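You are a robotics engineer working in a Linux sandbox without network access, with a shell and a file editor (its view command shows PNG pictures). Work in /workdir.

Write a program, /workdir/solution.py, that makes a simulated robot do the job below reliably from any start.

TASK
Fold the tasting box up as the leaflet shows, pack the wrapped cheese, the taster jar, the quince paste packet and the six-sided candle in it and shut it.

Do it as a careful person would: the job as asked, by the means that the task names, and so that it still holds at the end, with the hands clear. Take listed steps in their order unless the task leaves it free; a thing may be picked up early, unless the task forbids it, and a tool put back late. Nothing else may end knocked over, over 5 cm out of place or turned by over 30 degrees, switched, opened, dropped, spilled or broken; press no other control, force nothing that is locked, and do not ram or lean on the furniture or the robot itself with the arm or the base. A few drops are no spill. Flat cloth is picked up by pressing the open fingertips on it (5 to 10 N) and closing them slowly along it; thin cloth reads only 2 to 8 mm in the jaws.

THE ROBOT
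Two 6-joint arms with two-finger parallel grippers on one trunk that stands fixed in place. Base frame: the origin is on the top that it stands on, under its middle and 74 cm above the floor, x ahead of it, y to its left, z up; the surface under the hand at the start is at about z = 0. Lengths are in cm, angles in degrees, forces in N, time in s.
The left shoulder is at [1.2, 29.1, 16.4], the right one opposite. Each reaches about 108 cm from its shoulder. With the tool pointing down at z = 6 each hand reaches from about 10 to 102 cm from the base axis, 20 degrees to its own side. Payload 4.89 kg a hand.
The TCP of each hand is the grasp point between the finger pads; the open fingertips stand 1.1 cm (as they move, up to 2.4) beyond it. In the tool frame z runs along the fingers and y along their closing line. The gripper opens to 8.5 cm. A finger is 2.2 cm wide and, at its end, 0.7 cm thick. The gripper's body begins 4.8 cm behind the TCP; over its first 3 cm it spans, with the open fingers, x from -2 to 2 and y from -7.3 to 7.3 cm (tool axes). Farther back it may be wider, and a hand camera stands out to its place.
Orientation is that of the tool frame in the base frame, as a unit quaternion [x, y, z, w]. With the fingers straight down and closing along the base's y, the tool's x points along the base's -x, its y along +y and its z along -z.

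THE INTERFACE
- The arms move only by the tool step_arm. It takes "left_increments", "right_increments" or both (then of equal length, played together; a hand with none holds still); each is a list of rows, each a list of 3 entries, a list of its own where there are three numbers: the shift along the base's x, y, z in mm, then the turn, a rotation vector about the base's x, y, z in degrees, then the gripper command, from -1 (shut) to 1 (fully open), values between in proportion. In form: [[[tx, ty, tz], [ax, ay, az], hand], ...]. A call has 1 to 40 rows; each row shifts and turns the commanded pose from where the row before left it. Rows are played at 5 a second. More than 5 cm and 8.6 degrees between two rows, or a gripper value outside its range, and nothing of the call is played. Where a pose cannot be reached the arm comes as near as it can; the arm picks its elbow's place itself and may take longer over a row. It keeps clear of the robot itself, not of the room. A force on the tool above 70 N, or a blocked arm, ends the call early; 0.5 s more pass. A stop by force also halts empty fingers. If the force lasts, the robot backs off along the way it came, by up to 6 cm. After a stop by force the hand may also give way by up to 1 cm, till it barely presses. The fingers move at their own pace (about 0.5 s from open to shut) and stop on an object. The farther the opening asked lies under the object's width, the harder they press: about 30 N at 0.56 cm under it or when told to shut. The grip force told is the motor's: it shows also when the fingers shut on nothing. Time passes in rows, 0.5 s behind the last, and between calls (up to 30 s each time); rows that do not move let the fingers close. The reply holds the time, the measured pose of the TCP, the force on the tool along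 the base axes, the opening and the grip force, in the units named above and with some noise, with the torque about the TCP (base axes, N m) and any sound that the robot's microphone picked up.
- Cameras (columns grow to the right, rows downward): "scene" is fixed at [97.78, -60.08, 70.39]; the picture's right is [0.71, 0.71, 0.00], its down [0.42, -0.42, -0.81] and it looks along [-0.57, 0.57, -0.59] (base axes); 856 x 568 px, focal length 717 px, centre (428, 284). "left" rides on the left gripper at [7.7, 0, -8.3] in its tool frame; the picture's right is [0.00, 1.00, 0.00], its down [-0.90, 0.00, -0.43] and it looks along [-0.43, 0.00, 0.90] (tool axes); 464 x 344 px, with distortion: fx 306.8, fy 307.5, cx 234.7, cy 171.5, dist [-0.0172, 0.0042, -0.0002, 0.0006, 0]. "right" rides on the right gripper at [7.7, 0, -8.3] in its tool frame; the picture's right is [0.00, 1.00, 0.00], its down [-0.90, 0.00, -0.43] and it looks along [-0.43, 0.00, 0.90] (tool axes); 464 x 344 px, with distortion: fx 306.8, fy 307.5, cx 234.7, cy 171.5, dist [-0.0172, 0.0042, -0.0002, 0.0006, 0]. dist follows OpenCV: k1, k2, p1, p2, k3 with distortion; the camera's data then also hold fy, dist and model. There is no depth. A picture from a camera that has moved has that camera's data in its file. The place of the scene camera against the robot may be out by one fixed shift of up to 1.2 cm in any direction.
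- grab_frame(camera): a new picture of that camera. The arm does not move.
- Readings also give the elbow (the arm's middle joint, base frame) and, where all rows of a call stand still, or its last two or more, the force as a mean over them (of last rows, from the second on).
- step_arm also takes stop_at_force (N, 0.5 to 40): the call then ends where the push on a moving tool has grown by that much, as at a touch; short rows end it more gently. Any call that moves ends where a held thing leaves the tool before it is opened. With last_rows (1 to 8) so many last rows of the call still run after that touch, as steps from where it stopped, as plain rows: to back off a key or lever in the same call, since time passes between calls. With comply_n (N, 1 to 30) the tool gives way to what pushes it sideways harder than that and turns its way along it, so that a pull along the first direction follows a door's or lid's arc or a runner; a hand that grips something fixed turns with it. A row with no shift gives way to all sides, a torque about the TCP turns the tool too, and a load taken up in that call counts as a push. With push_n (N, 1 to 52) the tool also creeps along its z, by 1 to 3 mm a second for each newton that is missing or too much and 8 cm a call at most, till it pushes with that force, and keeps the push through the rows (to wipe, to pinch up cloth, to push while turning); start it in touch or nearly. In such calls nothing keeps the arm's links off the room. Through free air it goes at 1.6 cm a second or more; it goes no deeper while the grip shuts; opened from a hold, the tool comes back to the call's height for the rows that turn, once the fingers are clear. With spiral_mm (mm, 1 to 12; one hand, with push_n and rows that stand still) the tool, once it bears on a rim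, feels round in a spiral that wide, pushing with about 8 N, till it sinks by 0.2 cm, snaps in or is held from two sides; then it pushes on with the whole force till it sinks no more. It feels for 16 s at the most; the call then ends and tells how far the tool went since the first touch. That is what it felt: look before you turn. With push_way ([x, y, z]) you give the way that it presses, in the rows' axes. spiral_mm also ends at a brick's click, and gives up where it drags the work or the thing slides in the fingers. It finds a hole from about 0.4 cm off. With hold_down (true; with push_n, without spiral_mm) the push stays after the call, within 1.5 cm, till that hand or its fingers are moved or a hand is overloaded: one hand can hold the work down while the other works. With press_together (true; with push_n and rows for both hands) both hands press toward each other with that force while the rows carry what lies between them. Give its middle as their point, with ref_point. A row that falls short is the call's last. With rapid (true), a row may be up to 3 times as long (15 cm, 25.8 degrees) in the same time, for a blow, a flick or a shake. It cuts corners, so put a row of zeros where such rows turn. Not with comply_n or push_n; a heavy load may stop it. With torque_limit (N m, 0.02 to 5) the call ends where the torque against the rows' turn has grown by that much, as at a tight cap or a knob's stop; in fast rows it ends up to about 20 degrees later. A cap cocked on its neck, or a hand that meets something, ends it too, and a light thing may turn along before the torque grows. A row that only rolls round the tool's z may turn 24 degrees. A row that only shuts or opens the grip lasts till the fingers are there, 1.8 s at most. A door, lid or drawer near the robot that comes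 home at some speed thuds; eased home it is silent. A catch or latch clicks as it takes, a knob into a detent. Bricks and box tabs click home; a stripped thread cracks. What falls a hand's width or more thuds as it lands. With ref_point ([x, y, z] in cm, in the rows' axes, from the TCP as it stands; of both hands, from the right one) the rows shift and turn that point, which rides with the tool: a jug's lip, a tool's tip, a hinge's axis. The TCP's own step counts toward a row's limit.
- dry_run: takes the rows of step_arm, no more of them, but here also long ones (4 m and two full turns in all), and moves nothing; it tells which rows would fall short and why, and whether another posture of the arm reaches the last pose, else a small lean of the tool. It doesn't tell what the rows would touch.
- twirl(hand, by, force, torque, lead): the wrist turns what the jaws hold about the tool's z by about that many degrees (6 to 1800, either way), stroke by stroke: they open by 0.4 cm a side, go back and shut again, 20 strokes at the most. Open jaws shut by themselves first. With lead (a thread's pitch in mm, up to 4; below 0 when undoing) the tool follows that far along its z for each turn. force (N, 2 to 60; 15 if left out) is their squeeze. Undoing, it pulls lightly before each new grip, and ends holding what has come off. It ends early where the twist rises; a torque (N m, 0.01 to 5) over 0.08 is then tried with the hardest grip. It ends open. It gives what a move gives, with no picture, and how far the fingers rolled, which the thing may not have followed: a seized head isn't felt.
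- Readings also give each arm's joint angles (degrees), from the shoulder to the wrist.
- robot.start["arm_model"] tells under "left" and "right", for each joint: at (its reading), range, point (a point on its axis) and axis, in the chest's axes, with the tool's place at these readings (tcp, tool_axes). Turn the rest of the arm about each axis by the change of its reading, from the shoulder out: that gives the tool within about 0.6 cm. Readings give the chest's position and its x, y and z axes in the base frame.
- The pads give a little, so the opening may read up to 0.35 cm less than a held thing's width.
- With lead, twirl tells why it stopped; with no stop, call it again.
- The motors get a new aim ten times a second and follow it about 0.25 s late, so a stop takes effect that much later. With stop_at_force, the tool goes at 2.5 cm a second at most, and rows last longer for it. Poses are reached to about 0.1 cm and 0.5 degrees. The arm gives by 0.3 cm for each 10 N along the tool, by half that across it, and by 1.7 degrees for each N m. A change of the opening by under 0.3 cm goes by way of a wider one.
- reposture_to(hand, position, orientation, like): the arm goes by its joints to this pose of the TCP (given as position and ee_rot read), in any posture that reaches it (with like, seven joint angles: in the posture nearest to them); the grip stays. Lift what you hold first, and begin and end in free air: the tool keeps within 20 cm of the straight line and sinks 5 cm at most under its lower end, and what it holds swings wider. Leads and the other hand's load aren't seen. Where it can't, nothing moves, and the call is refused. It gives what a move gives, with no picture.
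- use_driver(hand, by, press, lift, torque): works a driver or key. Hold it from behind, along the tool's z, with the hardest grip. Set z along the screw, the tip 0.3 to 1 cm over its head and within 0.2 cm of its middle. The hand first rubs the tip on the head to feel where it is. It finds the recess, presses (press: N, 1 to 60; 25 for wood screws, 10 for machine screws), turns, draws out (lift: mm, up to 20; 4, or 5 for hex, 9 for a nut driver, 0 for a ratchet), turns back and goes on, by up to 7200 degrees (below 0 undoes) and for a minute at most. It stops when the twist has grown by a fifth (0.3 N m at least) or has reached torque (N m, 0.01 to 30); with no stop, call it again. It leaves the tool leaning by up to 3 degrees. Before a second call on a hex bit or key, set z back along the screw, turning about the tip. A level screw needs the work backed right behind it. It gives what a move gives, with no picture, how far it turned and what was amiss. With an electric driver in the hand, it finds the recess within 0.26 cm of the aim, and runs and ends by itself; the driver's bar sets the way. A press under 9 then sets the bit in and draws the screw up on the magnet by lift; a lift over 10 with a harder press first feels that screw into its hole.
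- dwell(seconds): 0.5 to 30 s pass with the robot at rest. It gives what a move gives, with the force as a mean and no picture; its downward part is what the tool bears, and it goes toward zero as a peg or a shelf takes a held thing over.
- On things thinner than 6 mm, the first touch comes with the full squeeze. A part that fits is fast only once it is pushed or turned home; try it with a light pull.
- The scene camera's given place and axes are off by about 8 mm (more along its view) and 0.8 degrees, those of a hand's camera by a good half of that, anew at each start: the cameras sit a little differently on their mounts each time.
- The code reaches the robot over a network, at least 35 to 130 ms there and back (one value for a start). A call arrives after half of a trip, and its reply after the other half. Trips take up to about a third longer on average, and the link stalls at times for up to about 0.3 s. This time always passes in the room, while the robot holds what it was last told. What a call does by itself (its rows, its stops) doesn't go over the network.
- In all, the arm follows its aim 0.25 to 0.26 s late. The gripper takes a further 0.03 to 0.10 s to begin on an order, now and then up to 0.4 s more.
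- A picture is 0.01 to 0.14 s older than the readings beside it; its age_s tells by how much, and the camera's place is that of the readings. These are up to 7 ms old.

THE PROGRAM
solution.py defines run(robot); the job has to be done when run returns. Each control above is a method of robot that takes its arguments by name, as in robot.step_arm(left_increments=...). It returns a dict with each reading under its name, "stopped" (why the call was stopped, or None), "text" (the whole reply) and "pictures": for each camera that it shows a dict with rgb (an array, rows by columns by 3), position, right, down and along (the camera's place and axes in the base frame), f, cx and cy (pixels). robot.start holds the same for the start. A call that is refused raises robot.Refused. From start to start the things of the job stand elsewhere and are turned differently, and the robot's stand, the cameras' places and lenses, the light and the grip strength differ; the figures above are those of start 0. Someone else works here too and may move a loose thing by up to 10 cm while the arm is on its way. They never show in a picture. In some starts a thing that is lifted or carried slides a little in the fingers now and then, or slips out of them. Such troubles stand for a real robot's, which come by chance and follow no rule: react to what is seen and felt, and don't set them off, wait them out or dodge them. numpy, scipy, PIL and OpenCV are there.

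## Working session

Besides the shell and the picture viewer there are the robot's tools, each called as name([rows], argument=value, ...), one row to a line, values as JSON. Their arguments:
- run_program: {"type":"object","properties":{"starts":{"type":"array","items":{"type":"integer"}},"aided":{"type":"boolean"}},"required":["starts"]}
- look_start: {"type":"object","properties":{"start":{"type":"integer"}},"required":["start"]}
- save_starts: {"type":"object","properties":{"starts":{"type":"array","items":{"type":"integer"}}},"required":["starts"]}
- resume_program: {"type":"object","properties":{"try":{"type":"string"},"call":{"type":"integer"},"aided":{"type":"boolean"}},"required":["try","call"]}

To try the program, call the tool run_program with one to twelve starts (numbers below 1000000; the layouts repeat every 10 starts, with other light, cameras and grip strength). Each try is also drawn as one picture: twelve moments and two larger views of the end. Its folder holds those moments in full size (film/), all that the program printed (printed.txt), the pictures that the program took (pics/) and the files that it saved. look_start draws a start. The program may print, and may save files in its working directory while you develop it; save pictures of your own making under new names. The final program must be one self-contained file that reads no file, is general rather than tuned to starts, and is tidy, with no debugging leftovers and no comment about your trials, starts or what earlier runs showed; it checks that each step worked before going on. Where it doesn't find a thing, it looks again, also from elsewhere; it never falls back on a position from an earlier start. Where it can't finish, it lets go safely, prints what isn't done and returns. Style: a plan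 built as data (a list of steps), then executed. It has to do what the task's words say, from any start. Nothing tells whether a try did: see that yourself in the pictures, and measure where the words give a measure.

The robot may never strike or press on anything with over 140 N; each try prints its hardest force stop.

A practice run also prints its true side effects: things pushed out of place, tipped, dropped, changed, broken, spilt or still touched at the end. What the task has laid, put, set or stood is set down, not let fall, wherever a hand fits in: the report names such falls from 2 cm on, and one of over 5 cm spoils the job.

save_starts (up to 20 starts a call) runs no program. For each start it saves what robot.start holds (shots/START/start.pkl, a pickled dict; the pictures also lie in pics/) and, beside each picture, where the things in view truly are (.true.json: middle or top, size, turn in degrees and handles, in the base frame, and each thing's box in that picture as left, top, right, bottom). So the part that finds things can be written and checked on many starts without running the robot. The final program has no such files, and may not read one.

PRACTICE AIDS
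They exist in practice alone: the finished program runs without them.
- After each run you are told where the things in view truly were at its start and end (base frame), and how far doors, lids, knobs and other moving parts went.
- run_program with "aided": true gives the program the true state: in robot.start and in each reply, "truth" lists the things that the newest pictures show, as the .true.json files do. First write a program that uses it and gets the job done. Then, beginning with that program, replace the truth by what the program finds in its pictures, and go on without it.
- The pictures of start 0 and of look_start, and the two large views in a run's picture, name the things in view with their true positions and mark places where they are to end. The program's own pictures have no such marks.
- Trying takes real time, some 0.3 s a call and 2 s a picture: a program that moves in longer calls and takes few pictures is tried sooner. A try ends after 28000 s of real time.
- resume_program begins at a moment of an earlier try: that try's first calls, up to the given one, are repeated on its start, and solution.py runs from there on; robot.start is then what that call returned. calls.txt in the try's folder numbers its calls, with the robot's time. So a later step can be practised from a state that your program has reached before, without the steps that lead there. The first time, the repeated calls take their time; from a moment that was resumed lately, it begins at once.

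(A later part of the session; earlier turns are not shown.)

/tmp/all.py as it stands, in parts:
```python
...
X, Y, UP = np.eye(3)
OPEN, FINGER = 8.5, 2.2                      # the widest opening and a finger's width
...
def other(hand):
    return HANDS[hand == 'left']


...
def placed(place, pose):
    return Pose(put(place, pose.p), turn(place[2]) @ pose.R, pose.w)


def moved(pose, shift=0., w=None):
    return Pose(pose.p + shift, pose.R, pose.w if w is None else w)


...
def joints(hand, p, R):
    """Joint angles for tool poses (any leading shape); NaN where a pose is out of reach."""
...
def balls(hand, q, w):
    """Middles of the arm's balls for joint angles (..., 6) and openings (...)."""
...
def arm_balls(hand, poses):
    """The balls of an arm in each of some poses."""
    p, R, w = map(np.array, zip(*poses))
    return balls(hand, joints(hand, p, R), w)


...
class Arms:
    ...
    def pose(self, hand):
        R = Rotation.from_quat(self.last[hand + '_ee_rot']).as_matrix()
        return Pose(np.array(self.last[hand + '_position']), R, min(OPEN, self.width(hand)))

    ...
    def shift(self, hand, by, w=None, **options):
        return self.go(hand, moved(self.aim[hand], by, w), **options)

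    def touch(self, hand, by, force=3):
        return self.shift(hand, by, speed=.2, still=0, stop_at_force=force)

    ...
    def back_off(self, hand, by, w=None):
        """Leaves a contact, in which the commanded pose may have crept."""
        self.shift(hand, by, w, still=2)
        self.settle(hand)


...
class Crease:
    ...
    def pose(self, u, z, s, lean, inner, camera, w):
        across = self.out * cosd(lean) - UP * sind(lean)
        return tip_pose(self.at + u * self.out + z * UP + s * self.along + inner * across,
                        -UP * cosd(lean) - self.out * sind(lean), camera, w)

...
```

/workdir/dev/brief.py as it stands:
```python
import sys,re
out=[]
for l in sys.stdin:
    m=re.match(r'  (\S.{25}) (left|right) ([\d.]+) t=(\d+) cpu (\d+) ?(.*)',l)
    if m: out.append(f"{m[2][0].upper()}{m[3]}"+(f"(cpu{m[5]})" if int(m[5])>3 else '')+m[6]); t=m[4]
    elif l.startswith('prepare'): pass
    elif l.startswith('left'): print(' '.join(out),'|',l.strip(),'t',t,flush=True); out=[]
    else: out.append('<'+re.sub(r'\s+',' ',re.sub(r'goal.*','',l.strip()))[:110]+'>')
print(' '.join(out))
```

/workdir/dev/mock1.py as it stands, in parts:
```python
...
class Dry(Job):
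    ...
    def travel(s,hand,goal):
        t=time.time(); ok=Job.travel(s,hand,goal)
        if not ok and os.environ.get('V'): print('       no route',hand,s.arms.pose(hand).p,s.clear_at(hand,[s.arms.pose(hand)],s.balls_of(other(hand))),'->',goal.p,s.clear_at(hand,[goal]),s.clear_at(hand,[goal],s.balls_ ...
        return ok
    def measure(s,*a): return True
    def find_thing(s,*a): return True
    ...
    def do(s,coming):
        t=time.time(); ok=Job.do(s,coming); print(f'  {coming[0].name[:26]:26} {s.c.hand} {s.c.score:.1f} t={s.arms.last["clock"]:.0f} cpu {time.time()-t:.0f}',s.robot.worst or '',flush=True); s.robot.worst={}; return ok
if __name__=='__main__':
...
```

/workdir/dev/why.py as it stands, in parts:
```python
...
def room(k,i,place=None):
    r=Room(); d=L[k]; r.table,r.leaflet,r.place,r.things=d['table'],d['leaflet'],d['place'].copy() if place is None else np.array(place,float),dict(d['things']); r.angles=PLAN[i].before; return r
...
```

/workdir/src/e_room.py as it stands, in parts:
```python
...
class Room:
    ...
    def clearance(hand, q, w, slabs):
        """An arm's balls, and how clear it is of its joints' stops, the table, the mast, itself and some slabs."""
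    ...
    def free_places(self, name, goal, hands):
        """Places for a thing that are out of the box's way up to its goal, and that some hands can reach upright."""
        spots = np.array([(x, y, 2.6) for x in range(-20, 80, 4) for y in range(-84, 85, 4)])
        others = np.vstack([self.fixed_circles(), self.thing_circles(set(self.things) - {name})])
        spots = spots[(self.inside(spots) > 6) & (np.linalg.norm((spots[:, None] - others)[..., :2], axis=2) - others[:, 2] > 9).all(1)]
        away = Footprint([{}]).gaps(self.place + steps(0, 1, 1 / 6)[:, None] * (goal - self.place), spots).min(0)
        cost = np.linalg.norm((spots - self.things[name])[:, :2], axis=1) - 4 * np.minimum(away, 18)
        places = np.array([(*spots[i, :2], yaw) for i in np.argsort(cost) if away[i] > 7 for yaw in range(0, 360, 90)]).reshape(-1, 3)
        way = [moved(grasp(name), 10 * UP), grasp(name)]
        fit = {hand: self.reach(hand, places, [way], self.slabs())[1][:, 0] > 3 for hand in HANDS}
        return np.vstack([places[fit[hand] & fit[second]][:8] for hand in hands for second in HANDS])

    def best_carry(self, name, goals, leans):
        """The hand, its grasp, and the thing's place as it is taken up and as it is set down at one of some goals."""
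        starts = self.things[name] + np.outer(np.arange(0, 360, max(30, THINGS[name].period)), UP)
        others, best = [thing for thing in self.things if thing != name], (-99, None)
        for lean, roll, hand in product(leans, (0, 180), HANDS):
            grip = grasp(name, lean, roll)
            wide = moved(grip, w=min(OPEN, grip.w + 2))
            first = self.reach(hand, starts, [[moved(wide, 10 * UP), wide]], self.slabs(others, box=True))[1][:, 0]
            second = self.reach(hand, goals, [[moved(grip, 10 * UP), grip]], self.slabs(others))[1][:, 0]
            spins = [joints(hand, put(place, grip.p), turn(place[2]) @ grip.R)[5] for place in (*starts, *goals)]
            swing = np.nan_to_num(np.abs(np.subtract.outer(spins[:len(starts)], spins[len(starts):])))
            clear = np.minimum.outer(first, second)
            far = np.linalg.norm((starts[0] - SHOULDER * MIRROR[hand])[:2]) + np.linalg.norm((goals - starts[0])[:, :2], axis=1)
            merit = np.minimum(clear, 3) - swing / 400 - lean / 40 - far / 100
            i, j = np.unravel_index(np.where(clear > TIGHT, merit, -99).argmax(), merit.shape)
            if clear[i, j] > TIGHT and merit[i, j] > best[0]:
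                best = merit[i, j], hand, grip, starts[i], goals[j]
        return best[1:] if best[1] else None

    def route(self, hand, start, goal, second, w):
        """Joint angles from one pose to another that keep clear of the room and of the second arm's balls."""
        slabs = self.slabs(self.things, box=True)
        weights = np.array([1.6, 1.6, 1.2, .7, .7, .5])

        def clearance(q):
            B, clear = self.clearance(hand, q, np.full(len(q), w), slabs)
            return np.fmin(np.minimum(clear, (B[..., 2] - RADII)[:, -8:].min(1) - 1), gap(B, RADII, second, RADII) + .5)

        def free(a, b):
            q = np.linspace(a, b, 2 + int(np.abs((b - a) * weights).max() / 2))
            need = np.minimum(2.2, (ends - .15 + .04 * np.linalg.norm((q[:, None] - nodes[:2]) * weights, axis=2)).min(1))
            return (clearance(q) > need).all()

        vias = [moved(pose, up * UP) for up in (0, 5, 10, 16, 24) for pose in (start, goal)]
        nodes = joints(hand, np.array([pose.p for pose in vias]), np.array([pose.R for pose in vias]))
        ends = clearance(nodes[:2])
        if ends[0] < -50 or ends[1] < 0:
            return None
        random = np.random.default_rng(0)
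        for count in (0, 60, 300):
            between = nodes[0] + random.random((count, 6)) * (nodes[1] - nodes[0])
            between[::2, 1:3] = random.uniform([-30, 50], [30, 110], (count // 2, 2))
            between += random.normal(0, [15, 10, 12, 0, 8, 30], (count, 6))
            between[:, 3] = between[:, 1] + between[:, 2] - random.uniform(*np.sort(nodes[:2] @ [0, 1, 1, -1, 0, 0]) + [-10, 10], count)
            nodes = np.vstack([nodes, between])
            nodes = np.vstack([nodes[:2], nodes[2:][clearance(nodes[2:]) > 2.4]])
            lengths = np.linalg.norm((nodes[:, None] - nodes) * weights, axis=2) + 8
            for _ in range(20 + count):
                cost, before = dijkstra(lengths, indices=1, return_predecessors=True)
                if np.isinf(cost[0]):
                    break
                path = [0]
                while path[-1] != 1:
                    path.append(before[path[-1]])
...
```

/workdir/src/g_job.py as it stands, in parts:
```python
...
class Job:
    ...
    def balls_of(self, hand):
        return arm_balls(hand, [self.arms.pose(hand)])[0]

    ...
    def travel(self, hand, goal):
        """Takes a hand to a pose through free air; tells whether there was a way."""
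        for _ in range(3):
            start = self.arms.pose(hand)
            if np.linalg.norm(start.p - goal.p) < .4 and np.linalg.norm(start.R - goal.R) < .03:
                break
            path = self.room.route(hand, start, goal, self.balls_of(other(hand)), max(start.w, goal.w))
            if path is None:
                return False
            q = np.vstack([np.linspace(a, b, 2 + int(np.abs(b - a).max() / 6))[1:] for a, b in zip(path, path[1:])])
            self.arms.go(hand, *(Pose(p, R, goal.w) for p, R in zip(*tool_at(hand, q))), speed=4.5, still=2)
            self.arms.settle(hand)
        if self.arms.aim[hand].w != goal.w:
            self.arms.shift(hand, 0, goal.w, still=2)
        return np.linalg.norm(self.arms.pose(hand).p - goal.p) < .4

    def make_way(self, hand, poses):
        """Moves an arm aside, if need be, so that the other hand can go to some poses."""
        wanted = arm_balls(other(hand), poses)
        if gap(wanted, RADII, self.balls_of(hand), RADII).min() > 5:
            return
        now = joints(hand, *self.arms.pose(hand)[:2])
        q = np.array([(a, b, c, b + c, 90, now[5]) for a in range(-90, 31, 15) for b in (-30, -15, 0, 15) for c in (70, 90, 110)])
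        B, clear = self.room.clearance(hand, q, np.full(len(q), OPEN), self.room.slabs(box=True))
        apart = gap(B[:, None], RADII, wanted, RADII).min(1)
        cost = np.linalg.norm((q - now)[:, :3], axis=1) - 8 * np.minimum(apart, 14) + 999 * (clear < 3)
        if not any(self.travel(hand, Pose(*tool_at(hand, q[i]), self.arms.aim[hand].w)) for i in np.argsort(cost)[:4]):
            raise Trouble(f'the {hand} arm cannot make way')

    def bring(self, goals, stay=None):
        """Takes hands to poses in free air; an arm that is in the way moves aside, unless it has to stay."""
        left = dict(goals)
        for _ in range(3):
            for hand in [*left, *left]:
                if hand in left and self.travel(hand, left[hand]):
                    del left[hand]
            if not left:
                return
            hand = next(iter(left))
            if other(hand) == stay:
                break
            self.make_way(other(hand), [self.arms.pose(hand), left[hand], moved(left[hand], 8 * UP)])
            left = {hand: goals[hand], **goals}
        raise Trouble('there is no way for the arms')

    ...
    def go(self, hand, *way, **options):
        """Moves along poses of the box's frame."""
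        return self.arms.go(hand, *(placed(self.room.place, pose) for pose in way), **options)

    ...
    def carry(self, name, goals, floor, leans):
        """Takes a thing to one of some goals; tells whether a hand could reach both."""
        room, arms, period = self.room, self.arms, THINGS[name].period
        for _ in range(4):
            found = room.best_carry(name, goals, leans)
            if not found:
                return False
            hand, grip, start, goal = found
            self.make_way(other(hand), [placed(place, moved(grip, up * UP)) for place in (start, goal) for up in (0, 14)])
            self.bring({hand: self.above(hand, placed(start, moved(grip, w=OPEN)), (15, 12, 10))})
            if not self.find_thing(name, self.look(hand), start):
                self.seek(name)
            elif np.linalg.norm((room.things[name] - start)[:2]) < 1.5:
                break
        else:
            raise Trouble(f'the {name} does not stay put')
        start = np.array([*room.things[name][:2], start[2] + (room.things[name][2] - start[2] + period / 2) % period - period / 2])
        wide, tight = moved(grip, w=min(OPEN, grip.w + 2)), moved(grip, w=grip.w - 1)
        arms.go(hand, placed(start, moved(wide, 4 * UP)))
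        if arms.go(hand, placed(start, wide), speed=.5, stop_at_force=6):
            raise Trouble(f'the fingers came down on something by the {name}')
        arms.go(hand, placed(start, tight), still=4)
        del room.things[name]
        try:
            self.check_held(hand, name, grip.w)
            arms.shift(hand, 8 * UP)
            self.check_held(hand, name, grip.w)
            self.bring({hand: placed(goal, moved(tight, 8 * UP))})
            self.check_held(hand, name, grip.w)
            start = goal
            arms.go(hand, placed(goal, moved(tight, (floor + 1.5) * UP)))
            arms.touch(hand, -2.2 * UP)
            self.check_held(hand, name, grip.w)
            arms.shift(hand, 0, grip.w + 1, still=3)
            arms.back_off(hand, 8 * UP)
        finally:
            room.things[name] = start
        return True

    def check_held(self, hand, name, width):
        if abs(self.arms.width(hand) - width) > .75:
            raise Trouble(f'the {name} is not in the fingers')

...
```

```bash
cd /workdir; sed -i "s/print('       no route',hand,s.arms.pose(hand).p,/print('       no route',hand,joints(hand,*s.arms.pose(hand)[:2]),joints(hand,*goal[:2]),'other',joints(other(hand),*s.arms.pose(other(hand))[:2]),s.arms.pose(other(hand)).p,s.arms.pose(hand).p,/; s/t=time.time(); ok=Job.do(s,coming);/t=time.time(); s.n=0; ok=Job.do(s,coming);/" dev/mock1.py
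sed -i "s/    def measure(s,\*a)/    def retreat(s): raise SystemExit('retreat')\n    def measure(s,*a)/" dev/mock1.py
(for k in 1 4; do V=1 python3 dev/mock1.py $k 2>&1 | tail -9 ; done > /tmp/m1.txt & V=1 python3 dev/mock1.py 2 2>&1 | tail -9 > /tmp/m2.txt; wait); cat /tmp/m1.txt /tmp/m2.txt | cut -c1-260
```

```text
  fold up the flap           left 3.7 t=652 cpu 0 
       no route right [ 50.5  37.2  65.8 114.   94.8  23.4] [ -47.6  -12.6  132.5   99.7   60.8 -126.9] other [   0.   -15.    70.    55.    90.  -125.8] [37.1 28.6 55.7] [47.1 25.6 19.7] [6.] -> [ 42.7 -44.8  15.1] [1.8] [1.8] 2.7
       no route right [ 50.5  37.2  65.8 114.   94.8  23.4] [ -47.6  -12.6  132.5   99.7   60.8 -126.9] other [   0.   -15.    70.    55.    90.  -125.8] [37.1 28.6 55.7] [47.1 25.6 19.7] [6.] -> [ 42.7 -44.8  15.1] [1.8] [1.8] 2.7
       no route right [ 50.5  37.2  65.8 114.   94.8  23.4] [ -47.6  -12.6  132.5   99.7   60.8 -126.9] other [   0.   -15.    70.    55.    90.  -125.8] [37.1 28.6 55.7] [47.1 25.6 19.7] [6.] -> [ 42.7 -44.8  15.1] [1.8] [1.8] 2.8
       no route right [ 50.5  37.2  65.8 114.   94.8  23.4] [ -47.6  -12.6  132.5   99.7   60.8 -126.9] other [   0.   -15.    70.    55.    90.  -125.8] [37.1 28.6 55.7] [47.1 25.6 19.7] [6.] -> [ 42.7 -44.8  15.1] [1.8] [1.8] 3.0
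       no route right [ 50.5  37.2  65.8 114.   94.8  23.4] [ -47.6  -12.6  132.5   99.7   60.8 -126.9] other [   0.   -15.    70.    55.    90.  -125.8] [37.1 28.6 55.7] [47.1 25.6 19.7] [6.] -> [ 42.7 -44.8  15.1] [1.8] [1.8] 3.0
       no route right [ 50.5  37.2  65.8 114.   94.8  23.4] [ -47.6  -12.6  132.5   99.7   60.8 -126.9] other [   0.   -15.    70.    55.    90.  -125.8] [37.1 28.6 55.7] [47.1 25.6 19.7] [6.] -> [ 42.7 -44.8  15.1] [1.8] [1.8] 3.2
pack the cheese: there is no way for the arms
retreat
       no route left [  32.1   -4.1  115.3  111.2   90.  -122.4] [ 68.5  23.4  86.2 109.6  90.  -87.5] other [  30.   -15.   110.    95.    90.  -112.4] [ 32.3 -11.4  29.8] [35.7  7.5 20.4] [9.] -> [ 16.9 -22.3  18. ] [4.4] [-2.9] 0.0
       no route left [ 68.5  27.3  91.6 118.9  90.  -87.5] [ 87.   29.2  88.6 117.8  90.  -93. ] other [  15.   -15.    90.    75.    90.  -112.4] [ 38.1 -19.5  43.4] [ 16.9 -22.3  11. ] [3.8] -> [ -4. -24.  11.] [4.9] [-3.3] 0.0
       no route left [ 68.5  27.3  91.6 118.9  90.  -87.5] [ 87.   29.2  88.6 117.8  90.  -93. ] other [  15.   -15.    90.    75.    90.  -112.4] [ 38.1 -19.5  43.4] [ 16.9 -22.3  11. ] [3.8] -> [ -4. -24.  11.] [4.9] [-3.3] 0.0
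       no route left [ 68.5  27.3  91.6 118.9  90.  -87.5] [ 87.   29.2  88.6 117.8  90.  -93. ] other [  15.   -15.    90.    75.    90.  -112.4] [ 38.1 -19.5  43.4] [ 16.9 -22.3  11. ] [3.8] -> [ -4. -24.  11.] [4.9] [-3.3] 0.0
       no route left [ 68.5  27.3  91.6 118.9  90.  -87.5] [ 87.   29.2  88.6 117.8  90.  -93. ] other [  15.   -15.    90.    75.    90.  -112.4] [ 38.1 -19.5  43.4] [ 16.9 -22.3  11. ] [3.8] -> [ -4. -24.  11.] [4.9] [-3.3] 0.0
       no route left [ 68.5  27.3  91.6 118.9  90.  -87.5] [ 87.   29.2  88.6 117.8  90.  -93. ] other [  15.   -15.    90.    75.    90.  -112.4] [ 38.1 -19.5  43.4] [ 16.9 -22.3  11. ] [3.8] -> [ -4. -24.  11.] [4.9] [-3.3] 0.0
       no route left [ 68.5  27.3  91.6 118.9  90.  -87.5] [ 87.   29.2  88.6 117.8  90.  -93. ] other [  15.   -15.    90.    75.    90.  -112.4] [ 38.1 -19.5  43.4] [ 16.9 -22.3  11. ] [3.8] -> [ -4. -24.  11.] [4.9] [-3.3] 0.0
fold up the left side: there is no way for the arms
retreat
  fold up the flap           right 0.8 t=617 cpu 0 
       no route left [ 32.2 -17.4 144.7 149.8 105.3  32.4] [69.2 49.2 43.7 92.9 90.  -4.8] other [ 30.   15.   70.   85.   90.  147.5] [51.3 -0.4 36.7] [33.3 16.5 15.5] [4.5] -> [ 22.3 -38.8  17.9] [2.8] [2.8] 2.5
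       no route left [ 32.2 -17.4 144.7 149.8 105.3  32.4] [69.2 49.2 43.7 92.9 90.  -4.8] other [ 30.   15.   70.   85.   90.  147.5] [51.3 -0.4 36.7] [33.3 16.5 15.5] [4.5] -> [ 22.3 -38.8  17.9] [2.8] [2.8] 2.6
       no route left [ 32.2 -17.4 144.7 149.8 105.3  32.4] [69.2 49.2 43.7 92.9 90.  -4.8] other [ 30.    0.   70.   70.   90.  147.5] [39.9 -7.  48.1] [33.3 16.5 15.5] [4.5] -> [ 22.3 -38.8  17.9] [2.8] [2.8] 2.5
       no route left [ 32.2 -17.4 144.7 149.8 105.3  32.4] [69.2 49.2 43.7 92.9 90.  -4.8] other [ 30.    0.   70.   70.   90.  147.5] [39.9 -7.  48.1] [33.3 16.5 15.5] [4.5] -> [ 22.3 -38.8  17.9] [2.8] [2.8] 2.5
       no route left [ 32.2 -17.4 144.7 149.8 105.3  32.4] [69.2 49.2 43.7 92.9 90.  -4.8] other [ 30.    0.   70.   70.   90.  147.5] [39.9 -7.  48.1] [33.3 16.5 15.5] [4.5] -> [ 22.3 -38.8  17.9] [2.8] [2.8] 2.4
       no route left [ 32.2 -17.4 144.7 149.8 105.3  32.4] [69.2 49.2 43.7 92.9 90.  -4.8] other [ 30.    0.   70.   70.   90.  147.5] [39.9 -7.  48.1] [33.3 16.5 15.5] [4.5] -> [ 22.3 -38.8  17.9] [2.8] [2.8] 2.3
pack the cheese: there is no way for the arms
retreat
```

```bash
cd /workdir; python3 - <<'EOF'
p='/workdir/src/e_room.py'; s=open(p).read()
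s=s.replace("def route(self, hand, start, goal, second, w):","def route(self, hand, start, goal, second, w, room):")
s=s.replace('that keep clear of the room and of the second arm\'s balls."""','that keep some `room` to all things and to the second arm\'s balls."""')
s=s.replace("need = np.minimum(2.2, (ends","need = np.minimum(room, (ends").replace("clearance(nodes[2:]) > 2.4]","clearance(nodes[2:]) > room + .2]")
s=s.replace("for count in (0, 60, 300):","for count in (0, 60) if room > 2 else (0, 60, 300):")
s=s.replace("for x in range(-20, 80, 4) for y","for x in range(12, 80, 4) for y").replace("far / 100","far / 40")
open(p,'w').write(s)
p='/workdir/src/g_job.py'; s=open(p).read()
s=s.replace('''            path = self.room.route(hand, start, goal, self.balls_of(other(hand)), max(start.w, goal.w))
            if path is None:
                return False
''','''            for room in (2.2, 1., .2):
                path = self.room.route(hand, start, goal, self.balls_of(other(hand)), max(start.w, goal.w), room)
                if path is not None:
                    break
            else:
                return False
''')
s=s.replace('''        wanted = arm_balls(other(hand), poses)
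''','''        q = np.array([joints(other(hand), pose.p, pose.R) for pose in (self.arms.pose(other(hand)), *poses)])
        q = q[np.isfinite(q).all(1)]
        q = np.vstack([q[:1], *(np.linspace(a, b, 6)[1:] for a, b in zip(q, q[1:]))])
        wanted = balls(other(hand), q, np.full(len(q), OPEN))
''')
s=s.replace("self.make_way(other(hand), [self.arms.pose(hand), left[hand], moved(left[hand], 8 * UP)])","self.make_way(other(hand), [moved(left[hand], 8 * UP), left[hand]])")
old=s[s.index("        del room.things[name]\n        try:"):s.index("    def check_held")]
new='''        del room.things[name]
        try:
            self.check_held(hand, name, grip.w)
            arms.shift(hand, 8 * UP)
            self.check_held(hand, name, grip.w)
            arrived = self.travel(hand, placed(goal, moved(tight, 8 * UP)))
            self.check_held(hand, name, grip.w)
            start, floor = (goal, floor) if arrived else (start, 0)
            arms.go(hand, placed(start, moved(tight, (floor + 1.5) * UP)))
            arms.touch(hand, -2.2 * UP)
            self.check_held(hand, name, grip.w)
            arms.shift(hand, 0, grip.w + 1, still=3)
            arms.back_off(hand, 8 * UP)
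        finally:
            room.things[name] = start
        return arrived

'''
s=s.replace(old,new)
s=s.replace("[placed(place, moved(grip, up * UP)) for place in (start, goal) for up in (0, 14)]","[placed(place, moved(grip, up * UP)) for place in (start, goal) for up in (14, 0, 8)]")
open(p,'w').write(s)
EOF
(python3 dev/mock1.py 1 2 0 9 > /tmp/m1.txt 2>&1 & python3 dev/mock1.py 4 3 7 6 5 > /tmp/m2.txt 2>&1; wait); cat /tmp/m1.txt /tmp/m2.txt | python3 dev/brief.py
```

```text
<== 1> <survey 71 {}> <park candle [ 39.9 36.2 111. ] -> [ 36. 56. 270.]> <stroke [52.5 -8.8 4.1] -> [44.9 -3.1 4.1] > L2.1 <stroke [44.9 -3.1 4.1] -> [ 46.9 5.9 -18.4] > R4.0(cpu7) R2.2 R2.8 R2.7 R4.0 L4.0 L4.0 L4.0 L3.6 <stroke [ 46.9 5.9 -18.4] -> [ 40.9 5.9 -18.4] > L2.7 L3.7 <pack the cheese: there is no way for the arms> <retreat> <== 4> <survey 72 {}> L4.0 <park jar [ 16.9 -22.3 -96. ] -> [ 32. -40. 270.]> <stroke [21.7 0.8 25.5] -> [29.7 0.8 33. ] > L3.9 L4.0 R4.0 L4.0 <roll the inner wall over and click its tabs home: there is no way for the arms> <retreat>
```

```bash
cd /workdir && ls -la . src dev && wc -l src/*.py
```

```text
.:
total 56
drwxr-xr-x  9 agent agent  4096 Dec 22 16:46 .
drwxr-xr-x 22 root  root   4096 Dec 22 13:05 ..
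drwxr-xr-x  2 agent agent  4096 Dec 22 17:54 dev
drwxr-xr-x  2 agent agent  4096 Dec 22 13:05 pics
drwxr-xr-x 57 agent agent  4096 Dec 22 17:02 runs
drwxr-xr-x 12 agent agent  4096 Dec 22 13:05 shots
-rw-r--r--  1 agent agent 11550 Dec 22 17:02 solution.py
drwxr-xr-x  2 agent agent  4096 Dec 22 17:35 src
drwxr-xr-x  3 agent agent  4096 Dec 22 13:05 start0
drwxr-xr-x  2 agent agent  4096 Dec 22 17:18 v

dev:
total 252
drwxr-xr-x 2 agent agent 4096 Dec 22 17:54 .
drwxr-xr-x 9 agent agent 4096 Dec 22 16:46 ..
-rw-r--r-- 1 agent agent  459 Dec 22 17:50 brief.py
-rw-r--r-- 1 agent agent  944 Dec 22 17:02 d1.py
-rw-r--r-- 1 agent agent 1063 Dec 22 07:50 e1.py
-rw-r--r-- 1 agent agent 1507 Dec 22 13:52 e10.py
-rw-r--r-- 1 agent agent 1462 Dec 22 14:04 e11.py
-rw-r--r-- 1 agent agent  383 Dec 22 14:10 e12.py
-rw-r--r-- 1 agent agent  805 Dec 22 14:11 e13.py
-rw-r--r-- 1 agent agent  918 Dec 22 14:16 e14.py
-rw-r--r-- 1 agent agent 1518 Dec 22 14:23 e15.py
-rw-r--r-- 1 agent agent 1064 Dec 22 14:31 e16.py
-rw-r--r-- 1 agent agent 1660 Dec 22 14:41 e17.py
-rw-r--r-- 1 agent agent  278 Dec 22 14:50 e18.py
-rw-r--r-- 1 agent agent   71 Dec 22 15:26 e19.py
-rw-r--r-- 1 agent agent 1282 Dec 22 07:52 e2.py
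-rw-r--r-- 1 agent agent  731 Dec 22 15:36 e20.py
-rw-r--r-- 1 agent agent  972 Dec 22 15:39 e21.py
-rw-r--r-- 1 agent agent  660 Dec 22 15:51 e22.py
-rw-r--r-- 1 agent agent  562 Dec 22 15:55 e23.py
-rw-r--r-- 1 agent agent 1263 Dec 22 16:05 e24.py
-rw-r--r-- 1 agent agent  857 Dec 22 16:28 e25.py
-rw-r--r-- 1 agent agent 1079 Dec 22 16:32 e26.py
-rw-r--r-- 1 agent agent 1132 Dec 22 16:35 e27.py
-rw-r--r-- 1 agent agent 1173 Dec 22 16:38 e28.py
-rw-r--r-- 1 agent agent 2322 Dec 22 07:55 e3.py
-rw-r--r-- 1 agent agent 1826 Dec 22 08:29 e4.py
-rw-r--r-- 1 agent agent 1713 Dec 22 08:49 e5.py
-rw-r--r-- 1 agent agent 2528 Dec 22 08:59 e6.py
-rw-r--r-- 1 agent agent 1898 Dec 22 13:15 e7.py
-rw-r--r-- 1 agent agent 1250 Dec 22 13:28 e8.py
-rw-r--r-- 1 agent agent 1897 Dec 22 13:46 e9.py
-rw-r--r-- 1 agent agent 1673 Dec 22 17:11 feas.py
-rw-r--r-- 1 agent agent 4647 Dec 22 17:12 feas2.py
-rw-r--r-- 1 agent agent 5909 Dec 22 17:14 feas3.py
-rw-r--r-- 1 agent agent 3754 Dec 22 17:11 geo.py
-rw-r--r-- 1 agent agent  821 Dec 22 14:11 hv.py
-rw-r--r-- 1 agent agent  967 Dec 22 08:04 kin.py
-rw-r--r-- 1 agent agent 2211 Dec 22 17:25 lay.py
-rw-r--r-- 1 agent agent 4488 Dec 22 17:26 layouts.pkl
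-rw-r--r-- 1 agent agent 1423 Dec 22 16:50 mock0.py
-rw-r--r-- 1 agent agent 5057 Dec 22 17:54 mock1.py
-rw-r--r-- 1 agent agent  704 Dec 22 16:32 mont.py
-rw-r--r-- 1 agent agent 1589 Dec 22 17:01 mos.py
-rw-r--r-- 1 agent agent 5556 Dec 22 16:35 ops.py
-rw-r--r-- 1 agent agent 1091 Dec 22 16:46 ov.py
-rw-r--r-- 1 agent agent  504 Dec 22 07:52 rect.py
-rw-r--r-- 1 agent agent 1529 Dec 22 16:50 s1.py
-rw-r--r-- 1 agent agent  538 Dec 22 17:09 t1.py
-rw-r--r-- 1 agent agent 1243 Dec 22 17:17 t2.py
-rw-r--r-- 1 agent agent  901 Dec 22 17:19 t3.py
-rw-r--r-- 1 agent agent  893 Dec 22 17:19 t4.py
-rw-r--r-- 1 agent agent 1092 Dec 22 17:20 t5.py
-rw-r--r-- 1 agent agent 1462 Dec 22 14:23 top.py
-rw-r--r-- 1 agent agent 1993 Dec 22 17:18 vt.py
-rw-r--r-- 1 agent agent 1384 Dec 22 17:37 why.py
-rw-r--r-- 1 agent agent 7783 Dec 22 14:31 xlib.py

src:
total 104
drwxr-xr-x 2 agent agent  4096 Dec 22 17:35 .
drwxr-xr-x 9 agent agent  4096 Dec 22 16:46 ..
-rw-r--r-- 1 agent agent  7665 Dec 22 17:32 a_geometry.py
-rw-r--r-- 1 agent agent  3706 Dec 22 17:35 b_motion.py
-rw-r--r-- 1 agent agent  5334 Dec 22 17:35 c_box.py
-rw-r--r-- 1 agent agent 16010 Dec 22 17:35 d_sight.py
-rw-r--r-- 1 agent agent 14748 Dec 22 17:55 e_room.py
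-rw-r--r-- 1 agent agent 19240 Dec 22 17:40 f_steps.py
-rw-r--r-- 1 agent agent 21925 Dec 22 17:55 g_job.py
  196 src/a_geometry.py
   85 src/b_motion.py
  112 src/c_box.py
  328 src/d_sight.py
  255 src/e_room.py
  375 src/f_steps.py
  435 src/g_job.py
 1786 total
```

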